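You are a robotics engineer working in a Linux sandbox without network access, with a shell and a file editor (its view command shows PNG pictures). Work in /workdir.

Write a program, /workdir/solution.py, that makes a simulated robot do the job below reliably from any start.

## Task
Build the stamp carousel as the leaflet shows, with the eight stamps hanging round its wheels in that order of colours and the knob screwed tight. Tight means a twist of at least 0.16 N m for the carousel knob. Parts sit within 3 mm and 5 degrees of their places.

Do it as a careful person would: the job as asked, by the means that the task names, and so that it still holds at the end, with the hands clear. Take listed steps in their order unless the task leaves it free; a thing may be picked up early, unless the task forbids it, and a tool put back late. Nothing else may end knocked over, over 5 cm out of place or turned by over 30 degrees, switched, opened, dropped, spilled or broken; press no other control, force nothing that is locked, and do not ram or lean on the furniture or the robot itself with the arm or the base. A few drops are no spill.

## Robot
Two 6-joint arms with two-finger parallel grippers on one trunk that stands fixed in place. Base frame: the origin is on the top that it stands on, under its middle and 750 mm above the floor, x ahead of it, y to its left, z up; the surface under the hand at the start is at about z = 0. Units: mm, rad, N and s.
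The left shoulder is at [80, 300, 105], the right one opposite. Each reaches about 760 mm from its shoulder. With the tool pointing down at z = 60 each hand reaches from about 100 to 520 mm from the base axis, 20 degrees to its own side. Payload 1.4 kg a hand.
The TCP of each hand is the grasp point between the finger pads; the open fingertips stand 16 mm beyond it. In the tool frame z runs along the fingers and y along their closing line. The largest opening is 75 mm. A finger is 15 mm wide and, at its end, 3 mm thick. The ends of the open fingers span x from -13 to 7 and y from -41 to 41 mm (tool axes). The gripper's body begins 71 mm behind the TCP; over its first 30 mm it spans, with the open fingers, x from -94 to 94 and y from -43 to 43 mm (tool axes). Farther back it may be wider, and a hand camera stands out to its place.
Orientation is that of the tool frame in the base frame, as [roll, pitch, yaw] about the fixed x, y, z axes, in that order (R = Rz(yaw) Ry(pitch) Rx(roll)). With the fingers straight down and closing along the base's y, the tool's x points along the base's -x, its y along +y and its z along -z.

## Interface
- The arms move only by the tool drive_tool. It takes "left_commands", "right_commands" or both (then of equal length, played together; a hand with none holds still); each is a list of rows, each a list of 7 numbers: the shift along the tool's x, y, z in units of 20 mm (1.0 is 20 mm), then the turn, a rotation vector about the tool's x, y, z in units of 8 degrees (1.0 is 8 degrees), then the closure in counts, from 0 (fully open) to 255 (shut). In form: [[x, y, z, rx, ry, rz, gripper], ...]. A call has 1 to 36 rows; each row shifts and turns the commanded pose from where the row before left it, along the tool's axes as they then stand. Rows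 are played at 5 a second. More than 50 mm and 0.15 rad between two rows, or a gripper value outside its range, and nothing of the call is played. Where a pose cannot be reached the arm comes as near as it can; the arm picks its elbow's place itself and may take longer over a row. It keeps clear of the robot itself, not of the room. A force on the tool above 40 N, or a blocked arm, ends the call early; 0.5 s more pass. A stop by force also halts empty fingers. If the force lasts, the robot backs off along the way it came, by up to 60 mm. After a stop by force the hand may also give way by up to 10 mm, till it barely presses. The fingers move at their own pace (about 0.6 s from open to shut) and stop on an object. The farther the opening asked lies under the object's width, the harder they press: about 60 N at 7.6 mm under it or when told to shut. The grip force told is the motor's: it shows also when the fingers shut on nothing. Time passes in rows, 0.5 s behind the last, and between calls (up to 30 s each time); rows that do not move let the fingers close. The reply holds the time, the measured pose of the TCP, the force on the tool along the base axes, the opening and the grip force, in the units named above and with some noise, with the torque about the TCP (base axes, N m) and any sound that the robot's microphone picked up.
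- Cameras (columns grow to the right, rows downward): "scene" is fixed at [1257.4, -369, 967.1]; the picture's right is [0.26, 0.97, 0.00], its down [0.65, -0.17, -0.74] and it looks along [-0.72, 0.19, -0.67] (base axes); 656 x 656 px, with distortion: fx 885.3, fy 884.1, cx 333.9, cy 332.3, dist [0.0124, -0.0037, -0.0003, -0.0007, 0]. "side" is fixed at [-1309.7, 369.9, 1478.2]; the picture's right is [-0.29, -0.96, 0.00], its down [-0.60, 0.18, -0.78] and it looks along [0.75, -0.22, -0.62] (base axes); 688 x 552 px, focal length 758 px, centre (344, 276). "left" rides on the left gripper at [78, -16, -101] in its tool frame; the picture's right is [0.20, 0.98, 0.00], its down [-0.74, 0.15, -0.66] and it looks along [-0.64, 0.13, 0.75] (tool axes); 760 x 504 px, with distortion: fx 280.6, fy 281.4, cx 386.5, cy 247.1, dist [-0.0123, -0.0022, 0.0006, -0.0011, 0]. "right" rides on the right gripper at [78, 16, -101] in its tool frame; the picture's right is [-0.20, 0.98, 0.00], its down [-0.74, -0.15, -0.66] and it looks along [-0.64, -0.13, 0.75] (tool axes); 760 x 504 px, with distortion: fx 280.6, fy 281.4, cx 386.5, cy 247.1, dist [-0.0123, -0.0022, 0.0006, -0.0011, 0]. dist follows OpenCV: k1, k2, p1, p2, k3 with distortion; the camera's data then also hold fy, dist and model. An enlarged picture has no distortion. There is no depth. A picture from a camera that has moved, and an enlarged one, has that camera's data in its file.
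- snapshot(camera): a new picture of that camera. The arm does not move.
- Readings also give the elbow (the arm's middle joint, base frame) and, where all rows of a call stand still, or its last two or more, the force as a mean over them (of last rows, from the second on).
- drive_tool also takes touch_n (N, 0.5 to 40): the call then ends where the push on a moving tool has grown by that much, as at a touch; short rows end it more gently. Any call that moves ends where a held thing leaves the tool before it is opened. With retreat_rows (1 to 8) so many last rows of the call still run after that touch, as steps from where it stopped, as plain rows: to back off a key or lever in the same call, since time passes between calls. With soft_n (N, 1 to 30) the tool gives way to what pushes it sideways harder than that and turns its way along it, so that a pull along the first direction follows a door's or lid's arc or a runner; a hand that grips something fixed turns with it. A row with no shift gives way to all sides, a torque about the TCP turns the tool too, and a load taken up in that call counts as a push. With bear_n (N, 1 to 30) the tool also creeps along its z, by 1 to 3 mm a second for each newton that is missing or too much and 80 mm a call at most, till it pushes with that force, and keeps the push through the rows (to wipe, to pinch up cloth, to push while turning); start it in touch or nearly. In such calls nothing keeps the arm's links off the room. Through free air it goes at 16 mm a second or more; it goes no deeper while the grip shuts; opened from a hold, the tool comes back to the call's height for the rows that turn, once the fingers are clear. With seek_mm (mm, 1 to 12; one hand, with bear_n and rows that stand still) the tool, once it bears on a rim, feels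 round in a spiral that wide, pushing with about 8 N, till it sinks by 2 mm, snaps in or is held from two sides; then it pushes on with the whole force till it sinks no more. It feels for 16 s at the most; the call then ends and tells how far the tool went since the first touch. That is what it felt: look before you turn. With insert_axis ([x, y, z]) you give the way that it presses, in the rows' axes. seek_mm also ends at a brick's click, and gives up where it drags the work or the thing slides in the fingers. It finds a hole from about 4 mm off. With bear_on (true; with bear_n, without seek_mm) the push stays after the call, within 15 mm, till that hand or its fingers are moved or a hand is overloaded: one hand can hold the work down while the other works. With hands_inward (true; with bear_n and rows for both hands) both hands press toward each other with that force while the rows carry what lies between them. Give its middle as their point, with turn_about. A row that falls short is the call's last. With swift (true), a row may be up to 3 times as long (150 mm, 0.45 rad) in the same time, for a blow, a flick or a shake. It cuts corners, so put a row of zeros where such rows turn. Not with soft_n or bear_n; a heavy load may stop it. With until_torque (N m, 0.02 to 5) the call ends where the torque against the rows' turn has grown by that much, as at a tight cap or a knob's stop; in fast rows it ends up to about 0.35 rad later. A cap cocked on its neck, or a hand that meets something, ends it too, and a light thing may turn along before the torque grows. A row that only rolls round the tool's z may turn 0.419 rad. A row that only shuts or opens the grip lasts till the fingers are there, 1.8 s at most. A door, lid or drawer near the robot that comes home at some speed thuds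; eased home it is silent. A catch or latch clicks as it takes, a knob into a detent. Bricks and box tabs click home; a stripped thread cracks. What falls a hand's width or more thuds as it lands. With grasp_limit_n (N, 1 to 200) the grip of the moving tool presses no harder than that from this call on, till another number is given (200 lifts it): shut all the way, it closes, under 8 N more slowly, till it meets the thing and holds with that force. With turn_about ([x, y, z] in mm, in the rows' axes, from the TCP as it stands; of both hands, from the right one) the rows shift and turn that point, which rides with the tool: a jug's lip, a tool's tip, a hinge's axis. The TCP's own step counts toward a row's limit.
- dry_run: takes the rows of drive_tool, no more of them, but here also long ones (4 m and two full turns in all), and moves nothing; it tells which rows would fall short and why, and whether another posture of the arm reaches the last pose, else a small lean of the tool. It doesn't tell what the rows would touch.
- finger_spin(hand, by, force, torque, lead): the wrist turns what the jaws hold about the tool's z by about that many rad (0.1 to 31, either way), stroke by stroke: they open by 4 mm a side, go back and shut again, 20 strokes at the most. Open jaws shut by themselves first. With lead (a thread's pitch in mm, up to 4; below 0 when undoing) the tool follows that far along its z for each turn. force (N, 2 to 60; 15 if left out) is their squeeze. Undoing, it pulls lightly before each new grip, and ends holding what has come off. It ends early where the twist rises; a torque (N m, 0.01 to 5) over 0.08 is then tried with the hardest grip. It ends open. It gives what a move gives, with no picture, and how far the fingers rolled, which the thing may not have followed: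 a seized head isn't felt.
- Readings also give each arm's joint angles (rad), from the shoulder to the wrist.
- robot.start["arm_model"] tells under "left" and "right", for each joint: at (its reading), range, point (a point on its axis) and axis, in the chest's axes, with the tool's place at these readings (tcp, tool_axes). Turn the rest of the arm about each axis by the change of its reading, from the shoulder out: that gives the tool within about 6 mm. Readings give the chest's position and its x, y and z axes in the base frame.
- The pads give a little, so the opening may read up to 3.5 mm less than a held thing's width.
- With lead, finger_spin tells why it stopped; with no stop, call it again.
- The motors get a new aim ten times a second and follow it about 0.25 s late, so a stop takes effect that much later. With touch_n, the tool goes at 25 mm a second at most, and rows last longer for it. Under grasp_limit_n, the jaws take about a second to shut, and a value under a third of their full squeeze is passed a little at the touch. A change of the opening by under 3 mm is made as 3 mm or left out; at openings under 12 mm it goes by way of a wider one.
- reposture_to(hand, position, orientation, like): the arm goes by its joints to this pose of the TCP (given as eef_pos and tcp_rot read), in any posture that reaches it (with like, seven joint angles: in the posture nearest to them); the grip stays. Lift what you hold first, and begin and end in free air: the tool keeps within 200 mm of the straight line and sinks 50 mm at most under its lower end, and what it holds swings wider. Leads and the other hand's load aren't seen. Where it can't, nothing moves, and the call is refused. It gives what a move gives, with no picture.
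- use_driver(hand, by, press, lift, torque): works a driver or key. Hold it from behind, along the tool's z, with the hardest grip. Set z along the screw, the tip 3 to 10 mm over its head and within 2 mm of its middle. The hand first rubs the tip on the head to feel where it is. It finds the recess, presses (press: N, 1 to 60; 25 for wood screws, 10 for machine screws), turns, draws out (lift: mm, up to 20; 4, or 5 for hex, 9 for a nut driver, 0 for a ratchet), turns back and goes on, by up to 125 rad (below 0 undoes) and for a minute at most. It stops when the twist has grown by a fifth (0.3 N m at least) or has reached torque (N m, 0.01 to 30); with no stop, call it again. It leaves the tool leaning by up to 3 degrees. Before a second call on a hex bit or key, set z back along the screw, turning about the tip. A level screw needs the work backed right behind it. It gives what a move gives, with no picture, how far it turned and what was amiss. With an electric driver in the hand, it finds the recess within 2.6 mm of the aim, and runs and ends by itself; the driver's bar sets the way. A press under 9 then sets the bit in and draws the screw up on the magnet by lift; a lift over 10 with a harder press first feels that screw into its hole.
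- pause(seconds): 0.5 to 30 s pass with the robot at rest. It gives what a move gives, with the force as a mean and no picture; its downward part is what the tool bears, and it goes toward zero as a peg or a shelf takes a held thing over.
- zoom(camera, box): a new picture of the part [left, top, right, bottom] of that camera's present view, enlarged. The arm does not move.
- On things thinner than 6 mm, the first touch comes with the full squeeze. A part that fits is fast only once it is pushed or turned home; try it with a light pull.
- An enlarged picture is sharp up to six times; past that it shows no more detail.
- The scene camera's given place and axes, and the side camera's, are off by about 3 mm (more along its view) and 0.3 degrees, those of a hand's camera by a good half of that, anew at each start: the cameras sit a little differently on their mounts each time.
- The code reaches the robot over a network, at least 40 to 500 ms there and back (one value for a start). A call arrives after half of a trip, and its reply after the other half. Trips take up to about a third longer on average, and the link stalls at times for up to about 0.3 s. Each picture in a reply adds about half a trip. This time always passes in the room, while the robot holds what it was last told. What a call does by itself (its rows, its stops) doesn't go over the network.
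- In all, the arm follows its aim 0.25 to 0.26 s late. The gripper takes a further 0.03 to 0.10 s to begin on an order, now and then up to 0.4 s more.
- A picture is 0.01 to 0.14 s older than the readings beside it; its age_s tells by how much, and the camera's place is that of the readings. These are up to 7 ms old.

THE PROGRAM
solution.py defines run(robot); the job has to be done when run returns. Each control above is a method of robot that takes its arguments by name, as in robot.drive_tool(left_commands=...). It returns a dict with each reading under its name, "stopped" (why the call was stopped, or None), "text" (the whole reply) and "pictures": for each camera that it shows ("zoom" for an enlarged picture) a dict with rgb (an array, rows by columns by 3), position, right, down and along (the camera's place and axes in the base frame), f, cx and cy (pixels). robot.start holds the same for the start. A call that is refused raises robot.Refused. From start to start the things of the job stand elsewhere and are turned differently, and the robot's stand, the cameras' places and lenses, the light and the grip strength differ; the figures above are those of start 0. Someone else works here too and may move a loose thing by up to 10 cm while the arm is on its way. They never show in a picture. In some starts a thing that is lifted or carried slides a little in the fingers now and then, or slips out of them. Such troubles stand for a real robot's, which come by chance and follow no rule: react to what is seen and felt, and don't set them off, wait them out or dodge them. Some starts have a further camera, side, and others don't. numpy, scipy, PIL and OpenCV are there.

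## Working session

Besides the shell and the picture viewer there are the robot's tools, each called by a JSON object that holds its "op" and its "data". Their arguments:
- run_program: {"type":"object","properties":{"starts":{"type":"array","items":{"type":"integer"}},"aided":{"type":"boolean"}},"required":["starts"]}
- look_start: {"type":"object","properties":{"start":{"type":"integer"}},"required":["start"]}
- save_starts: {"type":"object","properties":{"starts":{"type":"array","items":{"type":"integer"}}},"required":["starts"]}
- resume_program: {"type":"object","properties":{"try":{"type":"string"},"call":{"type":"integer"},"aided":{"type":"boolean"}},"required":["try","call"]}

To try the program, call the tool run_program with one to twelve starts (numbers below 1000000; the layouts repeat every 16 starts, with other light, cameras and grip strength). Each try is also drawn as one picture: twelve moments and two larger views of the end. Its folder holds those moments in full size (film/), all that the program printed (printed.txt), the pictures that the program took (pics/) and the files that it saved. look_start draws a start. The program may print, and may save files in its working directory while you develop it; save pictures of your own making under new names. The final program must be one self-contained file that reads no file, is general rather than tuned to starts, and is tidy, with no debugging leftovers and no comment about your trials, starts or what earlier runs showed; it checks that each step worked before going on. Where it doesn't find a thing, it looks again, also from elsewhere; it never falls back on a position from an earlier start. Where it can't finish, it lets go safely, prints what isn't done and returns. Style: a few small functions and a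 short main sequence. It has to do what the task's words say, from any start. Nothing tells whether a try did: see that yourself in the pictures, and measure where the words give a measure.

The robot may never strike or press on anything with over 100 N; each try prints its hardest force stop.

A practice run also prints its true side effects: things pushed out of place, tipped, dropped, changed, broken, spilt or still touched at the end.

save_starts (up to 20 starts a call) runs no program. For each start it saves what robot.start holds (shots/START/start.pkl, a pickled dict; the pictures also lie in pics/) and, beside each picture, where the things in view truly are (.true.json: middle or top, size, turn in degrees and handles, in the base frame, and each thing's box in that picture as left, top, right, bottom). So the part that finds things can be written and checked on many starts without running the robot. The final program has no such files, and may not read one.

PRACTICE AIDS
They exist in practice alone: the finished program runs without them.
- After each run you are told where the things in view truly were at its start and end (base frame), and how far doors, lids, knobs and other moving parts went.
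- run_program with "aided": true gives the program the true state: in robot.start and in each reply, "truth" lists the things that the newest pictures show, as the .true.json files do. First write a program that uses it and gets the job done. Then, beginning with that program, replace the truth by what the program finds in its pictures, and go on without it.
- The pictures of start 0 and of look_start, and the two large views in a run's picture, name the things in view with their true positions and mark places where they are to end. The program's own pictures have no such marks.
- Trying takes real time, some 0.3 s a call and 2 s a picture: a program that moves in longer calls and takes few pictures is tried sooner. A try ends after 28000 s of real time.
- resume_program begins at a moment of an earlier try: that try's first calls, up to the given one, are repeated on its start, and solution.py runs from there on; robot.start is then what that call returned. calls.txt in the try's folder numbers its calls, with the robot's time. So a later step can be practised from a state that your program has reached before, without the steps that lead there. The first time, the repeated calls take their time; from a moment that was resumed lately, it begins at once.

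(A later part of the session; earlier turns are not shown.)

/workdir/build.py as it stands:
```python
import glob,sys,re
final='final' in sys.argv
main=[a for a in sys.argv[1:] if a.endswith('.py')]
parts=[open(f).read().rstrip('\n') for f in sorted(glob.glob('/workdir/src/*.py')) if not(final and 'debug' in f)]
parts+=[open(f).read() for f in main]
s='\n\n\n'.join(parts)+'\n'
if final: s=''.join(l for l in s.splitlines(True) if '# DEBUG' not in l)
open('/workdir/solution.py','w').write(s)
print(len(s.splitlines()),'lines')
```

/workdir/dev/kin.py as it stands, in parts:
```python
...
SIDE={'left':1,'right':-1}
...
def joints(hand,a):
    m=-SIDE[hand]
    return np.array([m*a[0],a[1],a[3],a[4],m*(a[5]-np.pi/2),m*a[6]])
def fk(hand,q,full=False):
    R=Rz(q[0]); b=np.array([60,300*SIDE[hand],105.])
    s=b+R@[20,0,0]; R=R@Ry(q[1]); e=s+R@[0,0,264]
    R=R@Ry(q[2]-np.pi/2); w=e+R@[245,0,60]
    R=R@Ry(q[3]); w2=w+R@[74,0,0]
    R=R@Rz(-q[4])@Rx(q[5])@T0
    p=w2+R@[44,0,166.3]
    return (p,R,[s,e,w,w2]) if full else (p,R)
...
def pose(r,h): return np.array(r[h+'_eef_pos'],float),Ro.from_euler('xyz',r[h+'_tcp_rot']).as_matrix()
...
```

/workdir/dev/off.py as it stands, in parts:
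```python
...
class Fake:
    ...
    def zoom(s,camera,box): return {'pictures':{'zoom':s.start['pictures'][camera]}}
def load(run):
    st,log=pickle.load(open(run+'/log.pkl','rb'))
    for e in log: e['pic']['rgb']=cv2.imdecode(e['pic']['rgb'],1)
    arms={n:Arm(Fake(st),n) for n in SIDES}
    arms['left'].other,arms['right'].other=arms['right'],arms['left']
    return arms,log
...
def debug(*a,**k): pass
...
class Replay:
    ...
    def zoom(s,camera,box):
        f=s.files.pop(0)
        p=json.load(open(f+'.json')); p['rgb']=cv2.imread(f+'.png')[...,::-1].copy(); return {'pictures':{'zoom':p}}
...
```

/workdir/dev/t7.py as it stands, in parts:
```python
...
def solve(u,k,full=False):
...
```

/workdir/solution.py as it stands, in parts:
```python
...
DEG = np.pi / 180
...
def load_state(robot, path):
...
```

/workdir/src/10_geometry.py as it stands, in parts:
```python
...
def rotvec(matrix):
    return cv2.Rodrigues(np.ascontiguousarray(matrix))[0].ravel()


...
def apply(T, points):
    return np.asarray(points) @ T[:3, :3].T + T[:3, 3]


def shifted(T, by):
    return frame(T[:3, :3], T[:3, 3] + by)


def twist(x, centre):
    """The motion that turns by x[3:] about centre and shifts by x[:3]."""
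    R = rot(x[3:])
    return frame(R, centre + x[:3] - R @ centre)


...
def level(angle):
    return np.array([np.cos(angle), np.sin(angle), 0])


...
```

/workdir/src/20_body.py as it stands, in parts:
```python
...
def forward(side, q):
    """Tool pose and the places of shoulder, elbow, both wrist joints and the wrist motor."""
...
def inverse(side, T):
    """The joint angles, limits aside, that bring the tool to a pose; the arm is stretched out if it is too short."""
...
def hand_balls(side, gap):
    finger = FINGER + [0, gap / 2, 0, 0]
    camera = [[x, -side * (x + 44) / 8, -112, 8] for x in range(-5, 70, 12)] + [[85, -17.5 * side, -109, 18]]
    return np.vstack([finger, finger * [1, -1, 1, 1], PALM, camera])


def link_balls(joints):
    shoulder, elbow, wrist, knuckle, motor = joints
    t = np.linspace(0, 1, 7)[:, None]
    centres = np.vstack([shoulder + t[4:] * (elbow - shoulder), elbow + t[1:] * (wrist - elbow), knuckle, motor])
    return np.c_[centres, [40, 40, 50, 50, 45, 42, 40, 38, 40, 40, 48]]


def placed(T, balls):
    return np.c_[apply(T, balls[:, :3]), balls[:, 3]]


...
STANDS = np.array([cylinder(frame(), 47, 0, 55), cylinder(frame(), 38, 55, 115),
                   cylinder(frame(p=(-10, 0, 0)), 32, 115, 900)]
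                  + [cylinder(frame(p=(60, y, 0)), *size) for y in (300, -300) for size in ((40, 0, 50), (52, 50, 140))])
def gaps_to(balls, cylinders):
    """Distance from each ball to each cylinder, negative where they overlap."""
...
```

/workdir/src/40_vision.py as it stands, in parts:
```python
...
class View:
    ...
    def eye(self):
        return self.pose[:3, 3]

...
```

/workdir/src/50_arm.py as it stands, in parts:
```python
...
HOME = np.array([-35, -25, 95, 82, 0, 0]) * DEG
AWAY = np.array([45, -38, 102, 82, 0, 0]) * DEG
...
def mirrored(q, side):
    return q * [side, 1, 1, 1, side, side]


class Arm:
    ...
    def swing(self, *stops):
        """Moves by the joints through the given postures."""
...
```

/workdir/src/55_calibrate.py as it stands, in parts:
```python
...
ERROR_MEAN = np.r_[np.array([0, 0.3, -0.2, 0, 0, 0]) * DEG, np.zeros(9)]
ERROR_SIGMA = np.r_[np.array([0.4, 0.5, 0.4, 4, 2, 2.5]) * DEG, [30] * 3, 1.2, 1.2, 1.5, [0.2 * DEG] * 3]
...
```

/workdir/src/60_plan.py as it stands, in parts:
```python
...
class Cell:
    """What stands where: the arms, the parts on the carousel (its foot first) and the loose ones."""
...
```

```bash
cd /workdir/dev && cat > b5.py <<'EOF'
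from kin import *
import pickle
np.set_printoptions(precision=2,suppress=True)
for s in range(16):
    d=pickle.load(open(f'../shots/{s}/start.pkl','rb')); o=[]
    for h in SIDE:
        q=joints(h,d[h+'_joint angles']); p,R=fk(h,q); p2,R2=pose(d,h)
        o+=[p-p2,np.degrees(Ro.from_matrix(R@R2.T).as_rotvec())]
    print(s,*o)
EOF
python3 b5.py; grep -h "stopped" ../runs/036_start26/debug.txt | head -3 | cut -c1-700
```

```text
0 [0.05 0.02 0.13] [ 0.01 -0.09  0.03] [-0.35 -0.27 -0.47] [ 0.11  0.09 -0.04]
1 [-0.04 -0.15 -0.21] [-0.    0.03 -0.03] [ 0.24 -0.05 -0.22] [0.1  0.03 0.03]
2 [ 0.48 -0.18 -0.64] [-0.   -0.03  0.02] [ 0.12  0.33 -0.09] [ 0.11 -0.03  0.03]
3 [-0.09  0.19  0.12] [-0.   -0.03  0.02] [-0.54  0.12  0.2 ] [0.03 0.02 0.02]
4 [ 0.07  0.15 -0.28] [ 0.06 -0.09 -0.04] [-0.08  0.   -0.47] [-0.01  0.14  0.03]
5 [-0.22  0.14  0.18] [-0.    0.03  0.08] [ 0.42 -0.16 -0.27] [-0.07 -0.03  0.04]
6 [-0.26  0.19 -0.13] [0.01 0.03 0.02] [ 0.04 -0.21 -0.29] [-0.    0.03 -0.09]
7 [-0.12 -0.1   0.14] [-0.    0.09 -0.02] [-0.07 -0.37 -0.07] [-0.06 -0.09  0.04]
8 [-0.04  0.04 -0.35] [-0.    0.03  0.08] [-0.14  0.27 -0.25] [-0.    0.14  0.09]
9 [ 0.14  0.23 -0.24] [-0.    0.03 -0.03] [-0.2   0.07 -0.09] [0.11 0.09 0.03]
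10 [-0.01  0.13 -0.07] [ 0.03  0.05 -0.03] [-0.05  0.3  -0.32] [-0.    0.08  0.03]
11 [ 0.45 -0.43 -0.24] [-0.    0.03 -0.03] [ 0.09  0.12 -0.19] [-0.01  0.03 -0.02]
12 [-0.1  -0.18  0.12] [ 0.05  0.03 -0.15] [ 0.38 -0.05  0.64] [-0.   -0.14 -0.02]
13 [-0.02 -0.18  0.12] [-0.05  0.03 -0.03] [ 0.24  0.27 -0.2 ] [-0.06  0.03  0.04]
14 [-0.13 -0.05 -0.25] [-0.    0.03 -0.02] [-0.02 -0.03 -0.3 ] [-0.07  0.09  0.04]
15 [0.05 0.07 0.05] [ 0.06 -0.09 -0.03] [ 0.22 -0.27 -0.16] [-0.01 -0.03 -0.09]
stopped left [ 0.16  0.16  1.25 -1.24  0.3   0.13] ['time: 587.9', "left hand out of reach, approached as far as the arm can: row 1 (row 1: the arm would meet the robot's body; short by 4.0 mm and 0.0 rad)", "left joints allow a turn about the tool's z of: [1.92, -2.269]"]
stopped left [ 0.45  0.33  2.01 -2.27  0.19  0.39] ['time: 589.0', "left hand out of reach, approached as far as the arm can: row 1 (row 1: the arm would meet the robot's body; short by 12.0 mm and 0.017 rad)", "left joints allow a turn about the tool's z of: [1.92, -2.269]"]
stopped left [ 0.53  0.45  3.08 -3.58  0.17  0.47] ['time: 590.0', "left hand out of reach, approached as far as the arm can: row 1 (row 1: the arm would meet the robot's body; short by 10.0 mm and 0.017 rad)", "left joints allow a turn about the tool's z of: [1.92, -2.269]"]
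```

```bash
cd /workdir && grep -l dry_run dev/*.py runs/*/solution.py | head; grep -h "calibrated" runs/036_start26/debug.txt | tail -1; grep -h -i "short\|reach" runs/00*/printed.txt | cut -c1-250 | sort | uniq -c | sort -rn | head -12; python3 - <<'EOF'
import sys; sys.path.insert(0,'/workdir/dev')
from off import *
for s in (16,26,27,30,44):
    c=load_state(None,f'/workdir/runs/036_start{s}/state_01.pkl')
    for a in c.arms: print(s,a.name,a.offsets/DEG,a.shift)
EOF
```

```text
dev/k7.py
runs/003_start1/solution.py
runs/029_start4/solution.py
calibrated [380.08 160.67] [1.44 1.58 2.63 1.17 0.37 1.6  2.26 1.25 3.66 0.65 0.73] [ 0.01  0.15 -0.47 -0.31 -0.99  5.08] [-0.16  0.63 -0.01  1.2   0.77 -1.97]
      1 {'stopped': None, 'text': 'right hand would fall short: row 1 (row 1: joint 4 at its end (1 is at the shoulder); short by 378.0 mm and 0.0 rad; no clear posture reaches the last pose from here)', 'right hand would fall short': 'row 1 (row 1: joint 4 
16 left [-0.16  0.09 -0.3  -2.96 -0.95 -0.7 ] [-16.83   2.38   1.77]
16 right [-0.2   0.26 -0.38 -0.28 -1.88 -1.75] [ 0.46 -7.08 -0.38]
26 left [ 0.01  0.15 -0.47 -0.31 -0.99  5.08] [-4.81 -3.53  2.38]
26 right [-0.16  0.63 -0.01  1.2   0.77 -1.97] [5.97 1.14 3.87]
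27 left [-0.    0.26 -0.53  1.91 -0.93 -1.39] [ 4.85 -0.25 -1.34]
27 right [-0.08  0.54 -0.17  0.81 -0.46  1.66] [ 3.1  -3.61 -0.91]
30 left [ 0.04  0.63 -0.15  0.33  1.11  0.22] [0.3  7.28 4.82]
30 right [-0.05  0.15 -0.59 -2.96  0.27 -1.41] [-14.54  -2.34   2.38]
44 left [-0.01  0.35 -0.06 -6.63 -1.26 -0.57] [-28.51  -0.45   4.72]
44 right [-0.05  0.71 -0.31  2.58 -0.87 -0.05] [ 9.58 -4.87 -0.2 ]
```

```bash
cd /workdir
cat > dev/lim.py <<'EOF'
def run(robot):
    cell = Cell(robot)
    for arm in cell.arms:
        def dry(qs):
            path = [arm.q]
            for q in qs:
                path += list(np.linspace(path[-1], q, 13)[1:])
            poses = [forward(arm.side, q)[0] for q in path]
            steps = [inv(a) @ b for a, b in zip(poses, poses[1:])]
            rows = [[*(s[:3, 3] / 20).tolist(), *(rotvec(s[:3, :3]) / (8 * DEG)).tolist(), 0.0] for s in steps]
            text = robot.dry_run(**{arm.name + "_commands": rows})["text"]
            return "short" not in text, text
        cases = [("pitch", [0, 0, 90, 60, 0, 0], [0, 0, 90, 100, 0, 0]), ("pitch", [-45, -30, 100, 60, 0, 0], [-45, -30, 100, 100, 0, 0]),
                 ("pitch", [-45, 30, 50, 60, 0, 0], [-45, 30, 50, 100, 0, 0]),
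                 ("roll", [-45, -38, 100, 70, 0, 80], [-45, -38, 100, 70, 0, 150]), ("roll", [-45, -38, 100, 70, 0, -80], [-45, -38, 100, 70, 0, -150]),
                 ("roll", [0, 0, 90, 70, 0, 80], [0, 0, 90, 70, 0, 150]), ("roll", [0, 0, 90, 70, 0, -80], [0, 0, 90, 70, 0, -150]),
                 ("side", [0, 0, 90, 70, 50, 0], [0, 0, 90, 70, 89.5, 0]), ("side", [0, 0, 90, 70, -50, 0], [0, 0, 90, 70, -89.5, 0]),
                 ("elbow", [0, -20, 130, 20, 0, 0], [0, -20, 185, 0, 0, 0]), ("straight", [0, 40, 60, 20, 0, 0], [0, 40, 14, 20, 0, 0]),
                 ("stand", [0, 10, 120, 60, 0, 0], [0, 10, 165, 60, 0, 0]), ("stand", [0, 25, 110, 80, 0, 0], [0, 25, 150, 80, 0, 0]),
                 ("stand", [0, -10, 120, 60, 0, 0], [0, -10, 170, 60, 0, 0]), ("stand", [-60, 10, 120, 60, 0, 0], [-60, 10, 165, 60, 0, 0])]
        for name, a, b in cases:
            a, b = (mirrored(np.array(v) * DEG, arm.side) for v in (a, b))
            lo, hi, why = 0, 1, ""
            if not dry([a])[0]:
                print(arm.name, name, "start fails", dry([a])[1][:200]); continue
            for _ in range(7):
                t = (lo + hi) / 2
                ok, text = dry([a, a + t * (b - a)])
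                lo, hi, why = (t, hi, why) if ok else (lo, t, text)
            debug("LIM", arm.name, name, ((a + lo * (b - a)) / DEG).round(2).tolist(), why[why.find("(row"):][:90])
EOF
python3 build.py dev/lim.py
```

```text
1973 lines
```

{"op": "run_program", "data": {"starts": [44,26]}}

```text
start 44: the program ran to its end; ended at 56 s after 244 calls; force stops 0; side effects: none; picture: runs/037_start44/film.png
truly, at the start (base frame, mm): carousel foot middle [335.0, 8.0, 91.0], turned -80.0 degrees; spacer tube middle [200.0, 269.0, 36.0], turned -151.0 degrees; large stamp wheel middle [397.0, 184.0, 19.0], turned -98.0 degrees; urgent stamp middle [259.0, -163.0, 43.0], turned -90.0 degrees; shipped stamp middle [205.0, 160.0, 43.0], turned -90.0 degrees; checked stamp middle [450.0, -393.0, 14.0], turned -10.0 degrees; draft stamp middle [254.0, 247.0, 43.0], turned -155.0 degrees; void stamp middle [205.0, 225.0, 43.0], turned -90.0 degrees; spacer tube middle [228.0, -292.0, 36.0], turned -90.0 degrees; small stamp wheel middle [403.0, -214.0, 19.0], turned 8.0 degrees; filed stamp middle [270.0, 160.0, 43.0], turned -90.0 degrees; received stamp middle [194.0, -162.0, 43.0], turned -90.0 degrees; export stamp middle [258.0, -228.0, 43.0], turned -90.0 degrees; carousel knob middle [386.0, -380.0, 12.0], turned 32.0 degrees; left stamp board middle [315.0, 225.0, 12.0], turned -90.0 degrees; right stamp board middle [303.0, -228.0, 12.0], turned -90.0 degrees
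truly, at the end (base frame, mm): carousel foot middle [335.0, 8.0, 91.0], turned -80.0 degrees; spacer tube middle [200.0, 269.0, 36.0], turned -151.0 degrees; large stamp wheel middle [397.0, 184.0, 19.0], turned -98.0 degrees; urgent stamp middle [259.0, -163.0, 43.0], turned -90.0 degrees; shipped stamp middle [205.0, 160.0, 43.0], turned -90.0 degrees; checked stamp middle [450.0, -393.0, 14.0], turned -10.0 degrees; draft stamp middle [254.0, 247.0, 43.0], turned -155.0 degrees; void stamp middle [205.0, 225.0, 43.0], turned -90.0 degrees; spacer tube middle [228.0, -292.0, 36.0], turned -90.0 degrees; small stamp wheel middle [403.0, -214.0, 19.0], turned 8.0 degrees; filed stamp middle [270.0, 160.0, 43.0], turned -90.0 degrees; received stamp middle [194.0, -162.0, 43.0], turned -90.0 degrees; export stamp middle [258.0, -228.0, 43.0], turned -90.0 degrees; carousel knob middle [386.0, -380.0, 12.0], turned 32.0 degrees; left stamp board middle [315.0, 225.0, 12.0], turned -90.0 degrees; right stamp board middle [303.0, -228.0, 12.0], turned -90.0 degrees

start 26: the program ran to its end; ended at 20 s after 244 calls; force stops 0; side effects: none; picture: runs/037_start26/film.png
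truly, at the start (base frame, mm): carousel foot middle [378.0, 160.0, 91.0], turned -111.0 degrees; spacer tube middle [257.0, 502.0, 28.0], turned -107.0 degrees; large stamp wheel middle [424.0, 347.0, 19.0], turned 10.0 degrees; urgent stamp middle [291.0, -46.0, 43.0], turned -85.0 degrees; shipped stamp middle [135.0, 317.0, 14.0], turned 80.0 degrees; checked stamp middle [232.0, -115.0, 43.0], turned -85.0 degrees; draft stamp middle [264.0, 319.0, 43.0], turned -71.0 degrees; void stamp middle [307.0, 400.0, 43.0], turned 159.0 degrees; spacer tube middle [272.0, -177.0, 36.0], turned -85.0 degrees; small stamp wheel middle [441.0, -22.0, 19.0], turned -8.0 degrees; filed stamp middle [249.0, 386.0, 43.0], turned 7.0 degrees; received stamp middle [384.0, -132.0, 43.0], turned -17.0 degrees; export stamp middle [436.0, -197.0, 43.0], turned -71.0 degrees; carousel knob middle [466.0, -122.0, 20.0], turned -32.0 degrees; ballpoint pen middle [321.0, -270.0, 4.0], turned -172.0 degrees; left stamp board middle [365.0, 375.0, 12.0], turned -90.0 degrees
truly, at the end (base frame, mm): carousel foot middle [378.0, 160.0, 91.0], turned -111.0 degrees; spacer tube middle [257.0, 502.0, 28.0], turned -107.0 degrees; large stamp wheel middle [424.0, 347.0, 19.0], turned 10.0 degrees; urgent stamp middle [291.0, -46.0, 43.0], turned -85.0 degrees; shipped stamp middle [135.0, 317.0, 14.0], turned 80.0 degrees; checked stamp middle [232.0, -115.0, 43.0], turned -85.0 degrees; draft stamp middle [264.0, 319.0, 43.0], turned -71.0 degrees; void stamp middle [307.0, 400.0, 43.0], turned 159.0 degrees; spacer tube middle [272.0, -177.0, 36.0], turned -85.0 degrees; small stamp wheel middle [441.0, -22.0, 19.0], turned -8.0 degrees; filed stamp middle [249.0, 386.0, 43.0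], turned 7.0 degrees; received stamp middle [384.0, -132.0, 43.0], turned -17.0 degrees; export stamp middle [436.0, -197.0, 43.0], turned -71.0 degrees; carousel knob middle [466.0, -122.0, 20.0], turned -32.0 degrees; ballpoint pen middle [321.0, -270.0, 4.0], turned -172.0 degrees; left stamp board middle [365.0, 375.0, 12.0], turned -90.0 degrees
```

```bash
cd /workdir/dev && cat > b6.py <<'EOF'
from off import *
import re,ast
for s in (44,26):
    c=load_state(None,f'/workdir/runs/036_start{s}/state_01.pkl')
    for l in open(f'../runs/037_start{s}/debug.txt'):
        if not l.startswith('LIM'): continue
        _,n,name=l.split()[:3]; q=np.array(ast.literal_eval(l[l.index('['):l.index(']')+1]))*DEG
        a=c.arms[n=='right']; T=forward(a.side,q)[0]; qm=inverse(a.side,shifted(T,a.shift)); qt=qm+a.offsets
        def room(qq):
            T,j=forward(a.side,qq); return gaps_to(np.vstack([placed(T,hand_balls(a.side,75)),link_balls(j)[4:]]),STANDS).min()
        print(s,n,name,(q/DEG).round(1),(qm/DEG).round(1),(qt/DEG).round(1),np.array([room(q),room(qm),room(qt)]).round() if name in('stand','elbow') else '',l[l.index(']')+8:].strip()[:40])
EOF
python3 b6.py; cat ../runs/037_start44/printed.txt | head
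```

```text
44 left pitch [ 0.   0.  90.  88.8  0.   0. ] [-0.1 -5.9 94.4 90.2 -0.  -0.1] [-0.1 -5.5 94.4 83.6 -1.3 -0.7]  4: joint 4 at its end (1 is at the shoul
44 left pitch [-45.  -30.  100.   88.4   0.    0. ] [-56.  -32.5  99.5  91.8  -4.  -10.3] [-56.  -32.1  99.4  85.2  -5.3 -10.8]  4: joint 4 at its end (1 is at the shoul
44 left pitch [-45.   30.   50.   88.8   0.    0. ] [-48.1  24.6  57.   87.1  -0.6  -3. ] [-48.1  25.   57.   80.5  -1.9  -3.6]  4: joint 4 at its end (1 is at the shoul
44 left roll [-45.  -38.  100.   70.    0.  120.5] [-59.2 -39.8  98.4  74.2 -10.5 110.8] [-59.2 -39.4  98.4  67.6 -11.8 110.3]  4: joint 6 at its end (1 is at the shoul
44 left roll [ -45.  -38.  100.   70.    0. -121.] [ -59.2  -39.8   98.4   74.2  -10.5 -130.6] [ -59.2  -39.4   98.4   67.6  -11.8 -131.2]  4: joint 6 at its end (1 is at the shoul
44 left roll [  0.    0.   90.   70.    0.  120.5] [ -0.1  -5.9  94.4  71.4  -0.  120.4] [ -0.1  -5.5  94.4  64.8  -1.3 119.8]  4: joint 6 at its end (1 is at the shoul
44 left roll [   0.     0.    90.    70.     0.  -120.5] [  -0.1   -5.9   94.4   71.4   -0.  -120.6] [  -0.1   -5.5   94.4   64.8   -1.3 -121.1]  4: joint 6 at its end (1 is at the shoul
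44 left side [ 0.   0.  90.  70.  88.9  0. ] [-0.1 -7.2 96.1 66.4 88.8 -4.6] [-0.1 -6.8 96.  59.8 87.6 -5.2]  4: joint 5 at its end (1 is at the shoul
44 left side [  0.    0.   90.   70.  -89.2   0. ] [ -0.1  -3.9  92.1  78.7 -89.2  -6.8] [ -0.1  -3.6  92.   72.1 -90.5  -7.4]  
44 left elbow [  0.  -20.  176.4   3.1   0.    0. ] [ -0.3 -39.2 180.1  18.6  -0.1  -0.3] [ -0.3 -38.8 180.   12.   -1.4  -0.9] [ -7. -23. -23.] 4: joint 3 at its end (1 is at the shoul
44 left straight [ 0.  40.  14.4 20.   0.   0. ] [-0.1 24.3 40.7  9.3 -0.1  0. ] [-0.1 24.6 40.7  2.7 -1.3 -0.6]  
44 left stand [  0.   10.  134.8  60.    0.    0. ] [ -0.1   3.5 140.9  60.4   0.1  -0.1] [ -0.1   3.9 140.8  53.7  -1.2  -0.7] [ 16. -12.  -3.] 4: the arm would meet the robot's body; 
44 left stand [  0.   25.  130.3  80.    0.    0. ] [ -0.1  19.7 137.3  78.3   0.1  -0.1] [ -0.1  20.1 137.2  71.7  -1.2  -0.6] [13. -2.  9.] 4: the arm would meet the robot's body; 
44 left stand [  0.  -10.  134.8  60.    0.    0. ] [ -0.1 -17.4 139.1  63.1   0.   -0.1] [ -0.2 -17.  139.1  56.4  -1.2  -0.7] [  7.   1. -10.] 4: the arm would meet the robot's body; 
44 left stand [-60.   10.  134.8  60.    0.    0. ] [-66.7   6.7 137.2  60.6   2.8  -6.1] [-66.7   7.1 137.2  54.    1.6  -6.7] [16. 12. 20.] 4: the arm would meet the robot's body; 
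44 right pitch [ 0.   0.  90.  88.4  0.   0. ] [-1.   2.1 87.9 88.4 -0.  -1. ] [-1.1  2.8 87.6 91.  -0.9 -1.1]  4: joint 4 at its end (1 is at the shoul
44 right pitch [ 45.  -30.  100.   88.4   0.    0. ] [ 40.4 -29.3  99.8  88.   -1.7  -4.2] [ 40.4 -28.6  99.5  90.6  -2.5  -4.3]  4: joint 4 at its end (1 is at the shoul
44 right pitch [45.  30.  50.  89.1  0.   0. ] [43.5 31.2 48.2 89.7 -0.3 -1.4] [43.5 31.9 47.9 92.3 -1.1 -1.5]  4: joint 4 at its end (1 is at the shoul
44 right roll [  45.  -38.  100.   70.    0. -121.] [  39.4  -37.4   99.9   69.6   -4.2 -124.8] [  39.3  -36.7   99.6   72.2   -5.  -124.8]  4: joint 6 at its end (1 is at the shoul
44 right roll [ 45. -38. 100.  70.   0. 121.] [ 39.4 -37.4  99.9  69.6  -4.2 117.3] [ 39.3 -36.7  99.6  72.2  -5.  117.2]  4: joint 6 at its end (1 is at the shoul
44 right roll [   0.     0.    90.    70.     0.  -120.5] [  -0.9    2.1   87.9   70.    -0.3 -121.3] [  -1.     2.8   87.6   72.6   -1.2 -121.4]  4: joint 6 at its end (1 is at the shoul
44 right roll [  0.    0.   90.   70.    0.  120.5] [ -0.9   2.1  87.9  70.   -0.3 119.6] [ -1.    2.8  87.6  72.6  -1.2 119.5]  4: joint 6 at its end (1 is at the shoul
44 right side [  0.    0.   90.   70.  -88.9   0. ] [ -0.9  15.5  73.2 118.7 -88.8 -47.4] [ -1.   16.2  72.9 121.3 -89.7 -47.5]  4: joint 5 at its end (1 is at the shoul
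44 right side [ 0.   0.  90.  70.  89.2  0. ] [ -0.9  -7.2 103.7  25.7  88.6 -37.8] [ -1.   -6.5 103.4  28.3  87.7 -37.8]  
44 right elbow [  0.  -20.  176.    3.3   0.    0. ] [ -2.3 -16.  174.2   1.   -0.8  -2.2] [ -2.4 -15.3 173.9   3.6  -1.7  -2.2] [-7. -3. -7.] 4: joint 3 at its end (1 is at the shoul
44 right straight [ 0.  40.  14.4 20.   0.   0. ] [-0.6 41.1 13.8 19.5 -0.6  0.2] [-0.7 41.8 13.4 22.1 -1.5  0.1]  
44 right stand [  0.   10.  134.8  60.    0.    0. ] [ -1.2  11.9 132.5  60.4   0.5  -1.1] [ -1.2  12.6 132.2  63.   -0.4  -1.1] [16. 24. 24.] 4: the arm would meet the robot's body; 
44 right stand [  0.   25.  130.3  80.    0.    0. ] [ -1.2  26.5 127.8  81.    1.   -0.7] [ -1.2  27.2 127.5  83.6   0.1  -0.7] [13. 18. 15.] 4: the arm would meet the robot's body; 
44 right stand [  0.  -10.  134.4  60.    0.    0. ] [ -1.3  -7.7 132.6  59.6   0.1  -1.3] [ -1.4  -7.  132.3  62.1  -0.8  -1.3] [ 8. 15. 16.] 4: the arm would meet the robot's body; 
44 right stand [ 60.   10.  134.8  60.    0.    0. ] [ 57.3  10.2 134.6  60.    1.1  -2.5] [ 57.2  10.9 134.3  62.5   0.3  -2.5] [16. 15. 14.] 4: the arm would meet the robot's body; 
26 left pitch [ 0.   0.  90.  88.4  0.   0. ] [-0.8 -0.9 90.3 89.  -0.  -0.8] [-0.8 -0.8 89.9 88.7 -1.   4.3]  4: joint 4 at its end (1 is at the shoul
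26 left pitch [-45.  -30.  100.   88.4   0.    0. ] [-47.7 -29.8  99.3  89.   -1.   -2.5] [-47.7 -29.7  98.8  88.7  -2.    2.6]  4: joint 4 at its end (1 is at the shoul
26 left pitch [-45.   30.   50.   89.1   0.    0. ] [-45.9  30.1  49.3  89.7  -0.2  -0.8] [-45.8  30.2  48.8  89.4  -1.2   4.2]  4: joint 4 at its end (1 is at the shoul
26 left roll [-45. -38. 100.  70.   0. 121.] [-48.4 -37.8  99.2  70.6  -2.5 118.8] [-48.4 -37.6  98.8  70.3  -3.5 123.8]  4: joint 6 at its end (1 is at the shoul
26 left roll [ -45.  -38.  100.   70.    0. -121.] [ -48.4  -37.8   99.2   70.6   -2.5 -123.3] [ -48.4  -37.6   98.8   70.3   -3.5 -118.2]  4: joint 6 at its end (1 is at the shoul
26 left roll [  0.    0.   90.   70.    0.  120.5] [ -0.7  -0.9  90.3  70.6  -0.2 119.8] [ -0.7  -0.8  89.9  70.3  -1.2 124.9]  4: joint 6 at its end (1 is at the shoul
26 left roll [   0.     0.    90.    70.     0.  -120.5] [  -0.7   -0.9   90.3   70.6   -0.2 -121.1] [  -0.7   -0.8   89.9   70.3   -1.2 -116.1]  4: joint 6 at its end (1 is at the shoul
26 left side [ 0.   0.  90.  70.  88.9  0. ] [ -0.7  -7.8 100.9  40.8  88.5 -26.1] [ -0.7  -7.6 100.4  40.5  87.5 -21. ]  4: joint 5 at its end (1 is at the shoul
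26 left side [  0.    0.   90.   70.  -89.2   0. ] [ -0.7  12.7  76.5 120.4 -89.1 -49.6] [ -0.7  12.8  76.  120.1 -90.1 -44.5]  
26 left elbow [  0.  -20.  176.    3.3   0.    0. ] [ -1.9 -23.5 176.5   6.3  -0.7  -1.8] [ -1.9 -23.3 176.    6.   -1.7   3.3] [-7. -9. -9.] 4: joint 3 at its end (1 is at the shoul
26 left straight [ 0.  40.  14.4 20.   0.   0. ] [-0.5 35.8 21.8 16.8 -0.5  0.1] [-0.5 35.9 21.3 16.5 -1.5  5.2]  
26 left stand [  0.   10.  134.8  60.    0.    0. ] [ -0.9   8.7 135.7  60.4   0.4  -0.8] [ -0.9   8.8 135.2  60.1  -0.6   4.2] [16. 12. 11.] 4: the arm would meet the robot's body; 
26 left stand [  0.   25.  130.3  80.    0.    0. ] [ -0.9  23.8 131.4  80.    0.7  -0.5] [ -0.9  24.  131.   79.7  -0.2   4.6] [13.  7.  7.] 4: the arm would meet the robot's body; 
26 left stand [  0.  -10.  134.4  60.    0.    0. ] [ -1.  -11.3 134.9  60.9   0.1  -1. ] [ -1.  -11.2 134.5  60.5  -0.9   4.1] [8. 7. 6.] 4: the arm would meet the robot's body; 
26 left stand [-60.   10.  134.8  60.    0.    0. ] [-61.5   9.7 134.4  60.6   0.6  -1.4] [-61.5   9.9 133.9  60.3  -0.4   3.7] [16. 18. 17.] 4: the arm would meet the robot's body; 
26 right pitch [ 0.   0.  90.  88.4  0.   0. ] [ 0.2  1.5 87.6 89.4  0.   0.2] [ 0.1  2.1 87.5 90.6  0.8 -1.7]  4: joint 4 at its end (1 is at the shoul
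26 right pitch [ 45.  -30.  100.   88.4   0.    0. ] [ 43.5 -28.6  98.4  88.7  -0.6  -1.4] [ 43.3 -28.   98.4  89.8   0.2  -3.4]  4: joint 4 at its end (1 is at the shoul
26 right pitch [45.  30.  50.  89.1  0.   0. ] [44.5 32.4 45.2 91.5 -0.1 -0.5] [44.4 33.  45.2 92.7  0.7 -2.4]  4: joint 4 at its end (1 is at the shoul
26 right roll [  45.  -38.  100.   70.    0. -121.] [  43.1  -36.6   98.6   70.    -1.4 -122.3] [  43.   -36.    98.6   71.2   -0.6 -124.2]  4: joint 6 at its end (1 is at the shoul
26 right roll [ 45. -38. 100.  70.   0. 121.] [ 43.1 -36.6  98.6  70.   -1.4 119.8] [ 43.  -36.   98.6  71.2  -0.6 117.8]  4: joint 6 at its end (1 is at the shoul
26 right roll [   0.     0.    90.    70.     0.  -120.5] [   0.2    1.5   87.6   70.9    0.1 -120.3] [   0.1    2.1   87.5   72.1    0.8 -122.2]  4: joint 6 at its end (1 is at the shoul
26 right roll [  0.    0.   90.   70.    0.  120.5] [  0.2   1.5  87.6  70.9   0.1 120.7] [  0.1   2.1  87.5  72.1   0.8 118.7]  4: joint 6 at its end (1 is at the shoul
26 right side [  0.    0.   90.   70.  -89.2   0. ] [  0.2  -2.2  93.   56.1 -89.1  13.1] [  0.1  -1.5  93.   57.3 -88.3  11.2]  
26 right side [ 0.   0.  90.  70.  89.2  0. ] [ 0.2  6.2 81.6 88.  89.2 15.7] [ 0.1  6.8 81.6 89.2 90.  13.7]  
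26 right elbow [  0.  -20.  176.4   3.1   0.    0. ] [  0.6 -19.6 174.8   4.3   0.2   0.5] [  0.4 -18.9 174.8   5.5   1.   -1.4] [ -7.  -6. -10.] 4: joint 3 at its end (1 is at the shoul
26 right straight [ 0.  40.  14.4 20.   0.   0. ] [ 0.2 40.5 13.8 20.1  0.1 -0. ] [-0.  41.1 13.8 21.3  0.9 -2. ]  
26 right stand [  0.   10.  134.8  60.    0.    0. ] [  0.3  10.5 133.   61.3  -0.1   0.3] [  0.1  11.1 133.   62.5   0.6  -1.7] [16. 22. 20.] 4: the arm would meet the robot's body; 
26 right stand [  0.   25.  130.3  80.    0.    0. ] [  0.3  25.2 128.6  81.5  -0.2   0.2] [  0.1  25.8 128.6  82.7   0.5  -1.8] [13. 15. 11.] 4: the arm would meet the robot's body; 
26 right stand [  0.  -10.  134.4  60.    0.    0. ] [  0.3  -8.9 132.6  60.7  -0.    0.3] [  0.2  -8.3 132.6  61.9   0.7  -1.7] [ 8. 15. 14.] 4: the arm would meet the robot's body; 
26 right stand [ 60.   10.  134.8  60.    0.    0. ] [ 58.8  10.1 133.4  61.2   0.5  -1. ] [ 58.7  10.8 133.4  62.4   1.2  -3. ] [16. 19. 17.] 4: the arm would meet the robot's body; 
```

```bash
cd /workdir/dev && cat > b7.py <<'EOF'
from b2 import *
def jac(side,q):
    T=forward(side,q)[0]; J=[]
    for e in np.eye(6)*1e-4:
        U=forward(side,q+e)[0]; J.append(np.r_[(U-T)[:3,3],rotvec(U[:3,:3]@T[:3,:3].T)]*1e4)
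    return np.array(J).T
_J={}
def Jof(side,T):
    k=T.tobytes()
    if k not in _J: q=inverse(side,T); _J[k]=q,jac(side,q)
    return _J[k]
def F(side,T,x):
    q,J=Jof(side,T); return forward(side,q+x[:6]+np.linalg.solve(J,np.r_[x[6:9],0,0,0]))[0]
def G(side,T,x):
    q,J=Jof(side,T); W=np.diag([1,1,1,200*np.exp(x[15]/30),200*np.exp(x[15]/30),200*np.exp(x[15]/30)]); J=W@J; lam=10*np.exp(x[16]/30)
    return forward(side,q+x[:6]+np.linalg.solve(J.T@J+lam**2*np.eye(6),J.T@np.r_[x[6:9],0,0,0]))[0]
def sag(side,q,x):
    T,(s,e,w,k,m)=forward(side,q); out=level(q[0]); com=apply(T,[-44,0,-110])
    def arm(p,masses): return sum(mm*((c-p)@out) for c,mm in masses)/300
    return np.array([0,arm(s,[(e,1),(w,.8),(com,1)])*x[15],arm(e,[(w,.8),(com,1)])*x[16],arm(w,[(com,2)])*x[17],0,0])/30*DEG*.5
def FS(side,T,x):
    q,J=Jof(side,T); return forward(side,q+x[:6]+sag(side,q,x)+np.linalg.solve(J,np.r_[x[6:9],0,0,0]))[0]
def AS(side,T,x):
    q,J=Jof(side,T); return shifted(forward(side,q+x[:6]+sag(side,q,x))[0],x[6:9])
def BS(side,T,x):
    q,J=Jof(side,T); return forward(side,inverse(side,shifted(T,x[6:9]))+x[:6]+sag(side,q,x))[0]
if __name__=='__main__':
 for s,name in ((44,'left'),(44,'right'),(30,'left'),(30,'right')):
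  data=pickle.load(open(f'corr{s}.pkl','rb')); cell=load_state(None,f'../runs/036_start{s}/state_01.pkl')
  a=[a for a in cell.arms if a.name==name][0]
  D_=[d for d in data if d[1]==a.name]
  perch=np.array([abs(inverse(a.side,d[2])[[1,2,4,5]]/DEG-[-42,102,0,0]).max()<3 for d in D_])
  for model in (A,B,F,G,AS,BS,FS):
    def per(u):
        x=u*np.r_[ERROR_SIGMA,30,30,30]+np.r_[ERROR_MEAN,0,0,0]; out=[]
        for z,_,T,rows,f in D_:
            cam=model(a.side,T,x)@a.told_mount@twist(x[9:15],np.zeros(3))
            l=apply(inv(cam),rows[::4,:3]); out.append((((l[:,:2]/l[:,2:]-rows[::4,3:5])*rows[::4,5:7]).sum(1)*l[:,2])/np.sqrt(len(l)))
        return out
    r=least_squares(lambda u:np.r_[np.concatenate(per(u)),1.0*u],np.zeros(18))
    x=r.x*np.r_[ERROR_SIGMA,30,30,30]+np.r_[ERROR_MEAN,0,0,0]; e=np.array([norm(v) for v in per(r.x)])
    print(s,name,'%-2s'%model.__name__,'rms %.2f perch %.2f'%(np.sqrt((e**2).mean()),e[perch].mean()),x[:6]/DEG,x[6:9].round(1),x[9:12].round(1),x[15:].round(1))
EOF
python3 b7.py
```

```text
44 left A  rms 5.72 perch 5.91 [-0.37  1.47 -0.5  -7.83 -1.51 -1.39] [-35.7   1.8   7.9] [ 3.8 -4.5  2.6] [0. 0. 0.]
44 left B  rms 4.97 perch 5.15 [-0.81  0.59 -0.09 -6.52 -2.51 -1.23] [-23.6  -0.4  13.9] [ 2.7 -9.3  0.3] [0. 0. 0.]
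44 left F  rms 2.01 perch 1.57 [ 0.36  0.53 -0.49 -5.95 -1.85 -0.5 ] [-27.4  -4.9   4.9] [ 0.7 -0.5  1.3] [0. 0. 0.]
44 left G  rms 2.03 perch 1.58 [ 0.37  0.53 -0.5  -5.96 -1.86 -0.5 ] [-27.5  -4.9   4.9] [ 0.8 -0.5  1.3] [ 16.9 -37.6   0. ]
44 left AS rms 3.68 perch 3.60 [ 0.06 -1.16 -1.25 -6.25 -0.81 -0.93] [-26.5  -0.9  -2. ] [1.7 3.9 3. ] [  50.9   64.5 -100.9]
44 left BS rms 2.62 perch 1.94 [-0.21 -1.56 -1.38 -6.14 -1.44 -0.97] [-19.5  -1.3   6.1] [0.4 0.6 1.6] [ 56.5  97.  -49.3]
44 left FS rms 1.64 perch 1.29 [ 0.24 -0.26 -0.69 -6.09 -1.59 -0.6 ] [-24.6  -4.2   4. ] [0.5 1.4 1.3] [22.  31.6 -6. ]
44 right A  rms 1.66 perch 2.65 [-0.1   1.3   0.23  2.32 -0.74  0.22] [13.3 -0.8  0.9] [ 0.8  0.8 -3.5] [0. 0. 0.]
44 right B  rms 1.73 perch 1.72 [-0.05  1.3   0.18  2.44 -0.65  0.28] [14.  -1.3  2. ] [ 1.1  0.1 -3.2] [0. 0. 0.]
44 right F  rms 1.73 perch 1.84 [-0.09  1.27  0.1   2.51 -0.66  0.25] [13.9 -0.9  0.6] [ 1.2  0.9 -3.5] [0. 0. 0.]
44 right G  rms 1.73 perch 1.89 [-0.09  1.27  0.1   2.51 -0.68  0.24] [13.9 -1.   0.7] [ 1.2  0.8 -3.4] [-2.8 -4.2  0. ]
44 right AS rms 1.40 perch 2.04 [-0.12  0.29 -0.32  2.5  -0.69  0.29] [13.5  0.3 -0.7] [ 0.8  1.4 -1.8] [16.2 23.1 23.5]
44 right BS rms 1.48 perch 1.32 [-0.09  0.33 -0.31  2.51 -0.59  0.31] [14.   0.2  1. ] [ 1.   0.5 -1.4] [15.2 23.8 31. ]
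44 right FS rms 1.49 perch 1.80 [-0.12  0.4  -0.3   2.49 -0.58  0.28] [13.6  0.6 -0.1] [ 1.   1.2 -1.8] [13.7 19.3 40.3]
30 left A  rms 1.85 perch 1.40 [0.27 0.47 0.18 0.1  1.4  0.18] [2.4 4.9 2.3] [-0.4 -4.2 -7.1] [0. 0. 0.]
30 left B  rms 1.79 perch 1.39 [0.21 0.43 0.08 0.27 1.41 0.15] [3.1 5.1 1.4] [-0.6 -3.9 -7.1] [0. 0. 0.]
30 left F  rms 1.63 perch 1.33 [ 0.01  0.41 -0.12  0.57  1.39  0.05] [5.1 5.9 0.2] [-1.2 -3.2 -7.4] [0. 0. 0.]
30 left G  rms 1.64 perch 1.32 [ 0.01  0.41 -0.12  0.56  1.39  0.05] [5.1 5.9 0.2] [-1.1 -3.2 -7.4] [ 10.4 -18.    0. ]
30 left AS rms 1.32 perch 0.95 [ 0.41 -0.54 -0.76  0.95  1.35  0.32] [ 3.8  2.  -2. ] [-0.8 -0.7 -6.1] [ 13.7  34.2 -21.1]
30 left BS rms 1.30 perch 0.93 [ 0.38 -0.57 -0.76  1.    1.34  0.29] [ 4.1  2.2 -2.2] [-0.9 -0.7 -6.1] [ 13.8  32.3 -16.9]
30 left FS rms 1.29 perch 0.95 [ 0.35 -0.53 -0.72  1.    1.34  0.28] [ 4.3  2.3 -2.2] [-1.  -0.7 -6.1] [ 13.   29.8 -13.1]
30 right A  rms 1.63 perch 3.29 [-0.04  0.07  0.37 -3.41  0.21 -1.51] [-10.7   0.3   3.7] [ 0.8 -1.9 -5.1] [0. 0. 0.]
30 right B  rms 1.71 perch 3.51 [ 0.05  0.13  0.34 -3.29  0.3  -1.47] [-9.2  0.1  4.6] [ 1.2 -2.7 -5.6] [0. 0. 0.]
30 right F  rms 1.61 perch 2.93 [-0.05  0.07  0.28 -3.26  0.3  -1.5 ] [-10.1   0.7   3.8] [ 1.  -2.2 -5.4] [0. 0. 0.]
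30 right G  rms 1.62 perch 2.95 [-0.04  0.08  0.28 -3.27  0.3  -1.5 ] [-10.1   0.7   3.9] [ 1.  -2.2 -5.4] [ 11.6 -19.2   0. ]
30 right AS rms 1.28 perch 1.59 [-0.18 -0.76 -0.51 -2.81  0.12 -1.53] [-9.5  1.   0.4] [ 1.4 -0.1 -4.3] [ 12.9  35.  -38.9]
30 right BS rms 1.30 perch 1.41 [-0.1  -0.8  -0.59 -2.7   0.2  -1.51] [-8.4  0.8  1.1] [ 1.8 -0.6 -4.6] [ 15.9  36.6 -36.7]
30 right FS rms 1.28 perch 1.27 [-0.12 -0.75 -0.52 -2.73  0.2  -1.5 ] [-8.8  0.9  0.8] [ 1.7 -0.4 -4.6] [ 14.1  32.4 -33.6]
```

```bash
cd /workdir && cat > dev/far.py <<'EOF'
def run(robot):
    cell = Cell(robot)
    log = []
    for arm in cell.arms:
        qs = [[-55, 55 - e / 2, e, 135 - 55 + e / 2 - e, 0, 0] for e in (80, 65, 55, 45, 38, 32, 27, 23, 20, 17)]
        qs += [[-30, 55 - e / 2, e, 135 - 55 + e / 2 - e, 0, 0] for e in (17, 23, 32, 45, 65)]
        qs += [[-45 + s, -10, 80, 60, s, 0.8 * s] for s in (20, 40, 55, 65, 72, 78)]
        qs += [[-45, s, 102, 116 - 102 - s + 20, 0, 0] for s in (-20, -30, -36, -40, -43)]
        qs += [AWAY / DEG]
        arm.swing(mirrored(HOME, arm.side))
        for q in qs:
            try:
                arm.swing(mirrored(np.array(q) * DEG, arm.side))
            except Trouble as t:
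                print(t)
            pic = dict(arm.zoom([0, 0, *arm.size]))
            pic["rgb"] = cv2.imencode(".png", pic["rgb"])[1]
            log.append((arm.name, arm.q, pic))
    pickle.dump(log, open("far.pkl", "wb"))
EOF
python3 build.py dev/far.py
```

```text
1962 lines
```

{"op": "run_program", "data": {"starts": [44], "aided": true}}

```text
start 44: the program ran to its end; ended at 115 s after 114 calls; force stops 0; side effects: none; picture: runs/038_start44/film.png
truly, at the start (base frame, mm): carousel foot middle [335.0, 8.0, 91.0], turned -80.0 degrees; spacer tube middle [200.0, 269.0, 36.0], turned -151.0 degrees; large stamp wheel middle [397.0, 184.0, 19.0], turned -98.0 degrees; urgent stamp middle [259.0, -163.0, 43.0], turned -90.0 degrees; shipped stamp middle [205.0, 160.0, 43.0], turned -90.0 degrees; checked stamp middle [450.0, -393.0, 14.0], turned -10.0 degrees; draft stamp middle [254.0, 247.0, 43.0], turned -155.0 degrees; void stamp middle [205.0, 225.0, 43.0], turned -90.0 degrees; spacer tube middle [228.0, -292.0, 36.0], turned -90.0 degrees; small stamp wheel middle [403.0, -214.0, 19.0], turned 8.0 degrees; filed stamp middle [270.0, 160.0, 43.0], turned -90.0 degrees; received stamp middle [194.0, -162.0, 43.0], turned -90.0 degrees; export stamp middle [258.0, -228.0, 43.0], turned -90.0 degrees; carousel knob middle [386.0, -380.0, 12.0], turned 32.0 degrees; left stamp board middle [315.0, 225.0, 12.0], turned -90.0 degrees; right stamp board middle [303.0, -228.0, 12.0], turned -90.0 degrees
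truly, at the end (base frame, mm): carousel foot middle [335.0, 8.0, 91.0], turned -80.0 degrees; spacer tube middle [200.0, 269.0, 36.0], turned -151.0 degrees; large stamp wheel middle [397.0, 184.0, 19.0], turned -98.0 degrees; urgent stamp middle [259.0, -163.0, 43.0], turned -90.0 degrees; shipped stamp middle [205.0, 160.0, 43.0], turned -90.0 degrees; checked stamp middle [450.0, -393.0, 14.0], turned -10.0 degrees; draft stamp middle [254.0, 247.0, 43.0], turned -155.0 degrees; void stamp middle [205.0, 225.0, 43.0], turned -90.0 degrees; spacer tube middle [228.0, -292.0, 36.0], turned -90.0 degrees; small stamp wheel middle [403.0, -214.0, 19.0], turned 8.0 degrees; filed stamp middle [270.0, 160.0, 43.0], turned -90.0 degrees; received stamp middle [194.0, -162.0, 43.0], turned -90.0 degrees; export stamp middle [258.0, -228.0, 43.0], turned -90.0 degrees; carousel knob middle [386.0, -380.0, 12.0], turned 32.0 degrees; ballpoint pen middle [271.0, -420.0, 4.0], turned -172.0 degrees; right stamp board middle [303.0, -228.0, 12.0], turned -90.0 degrees
```

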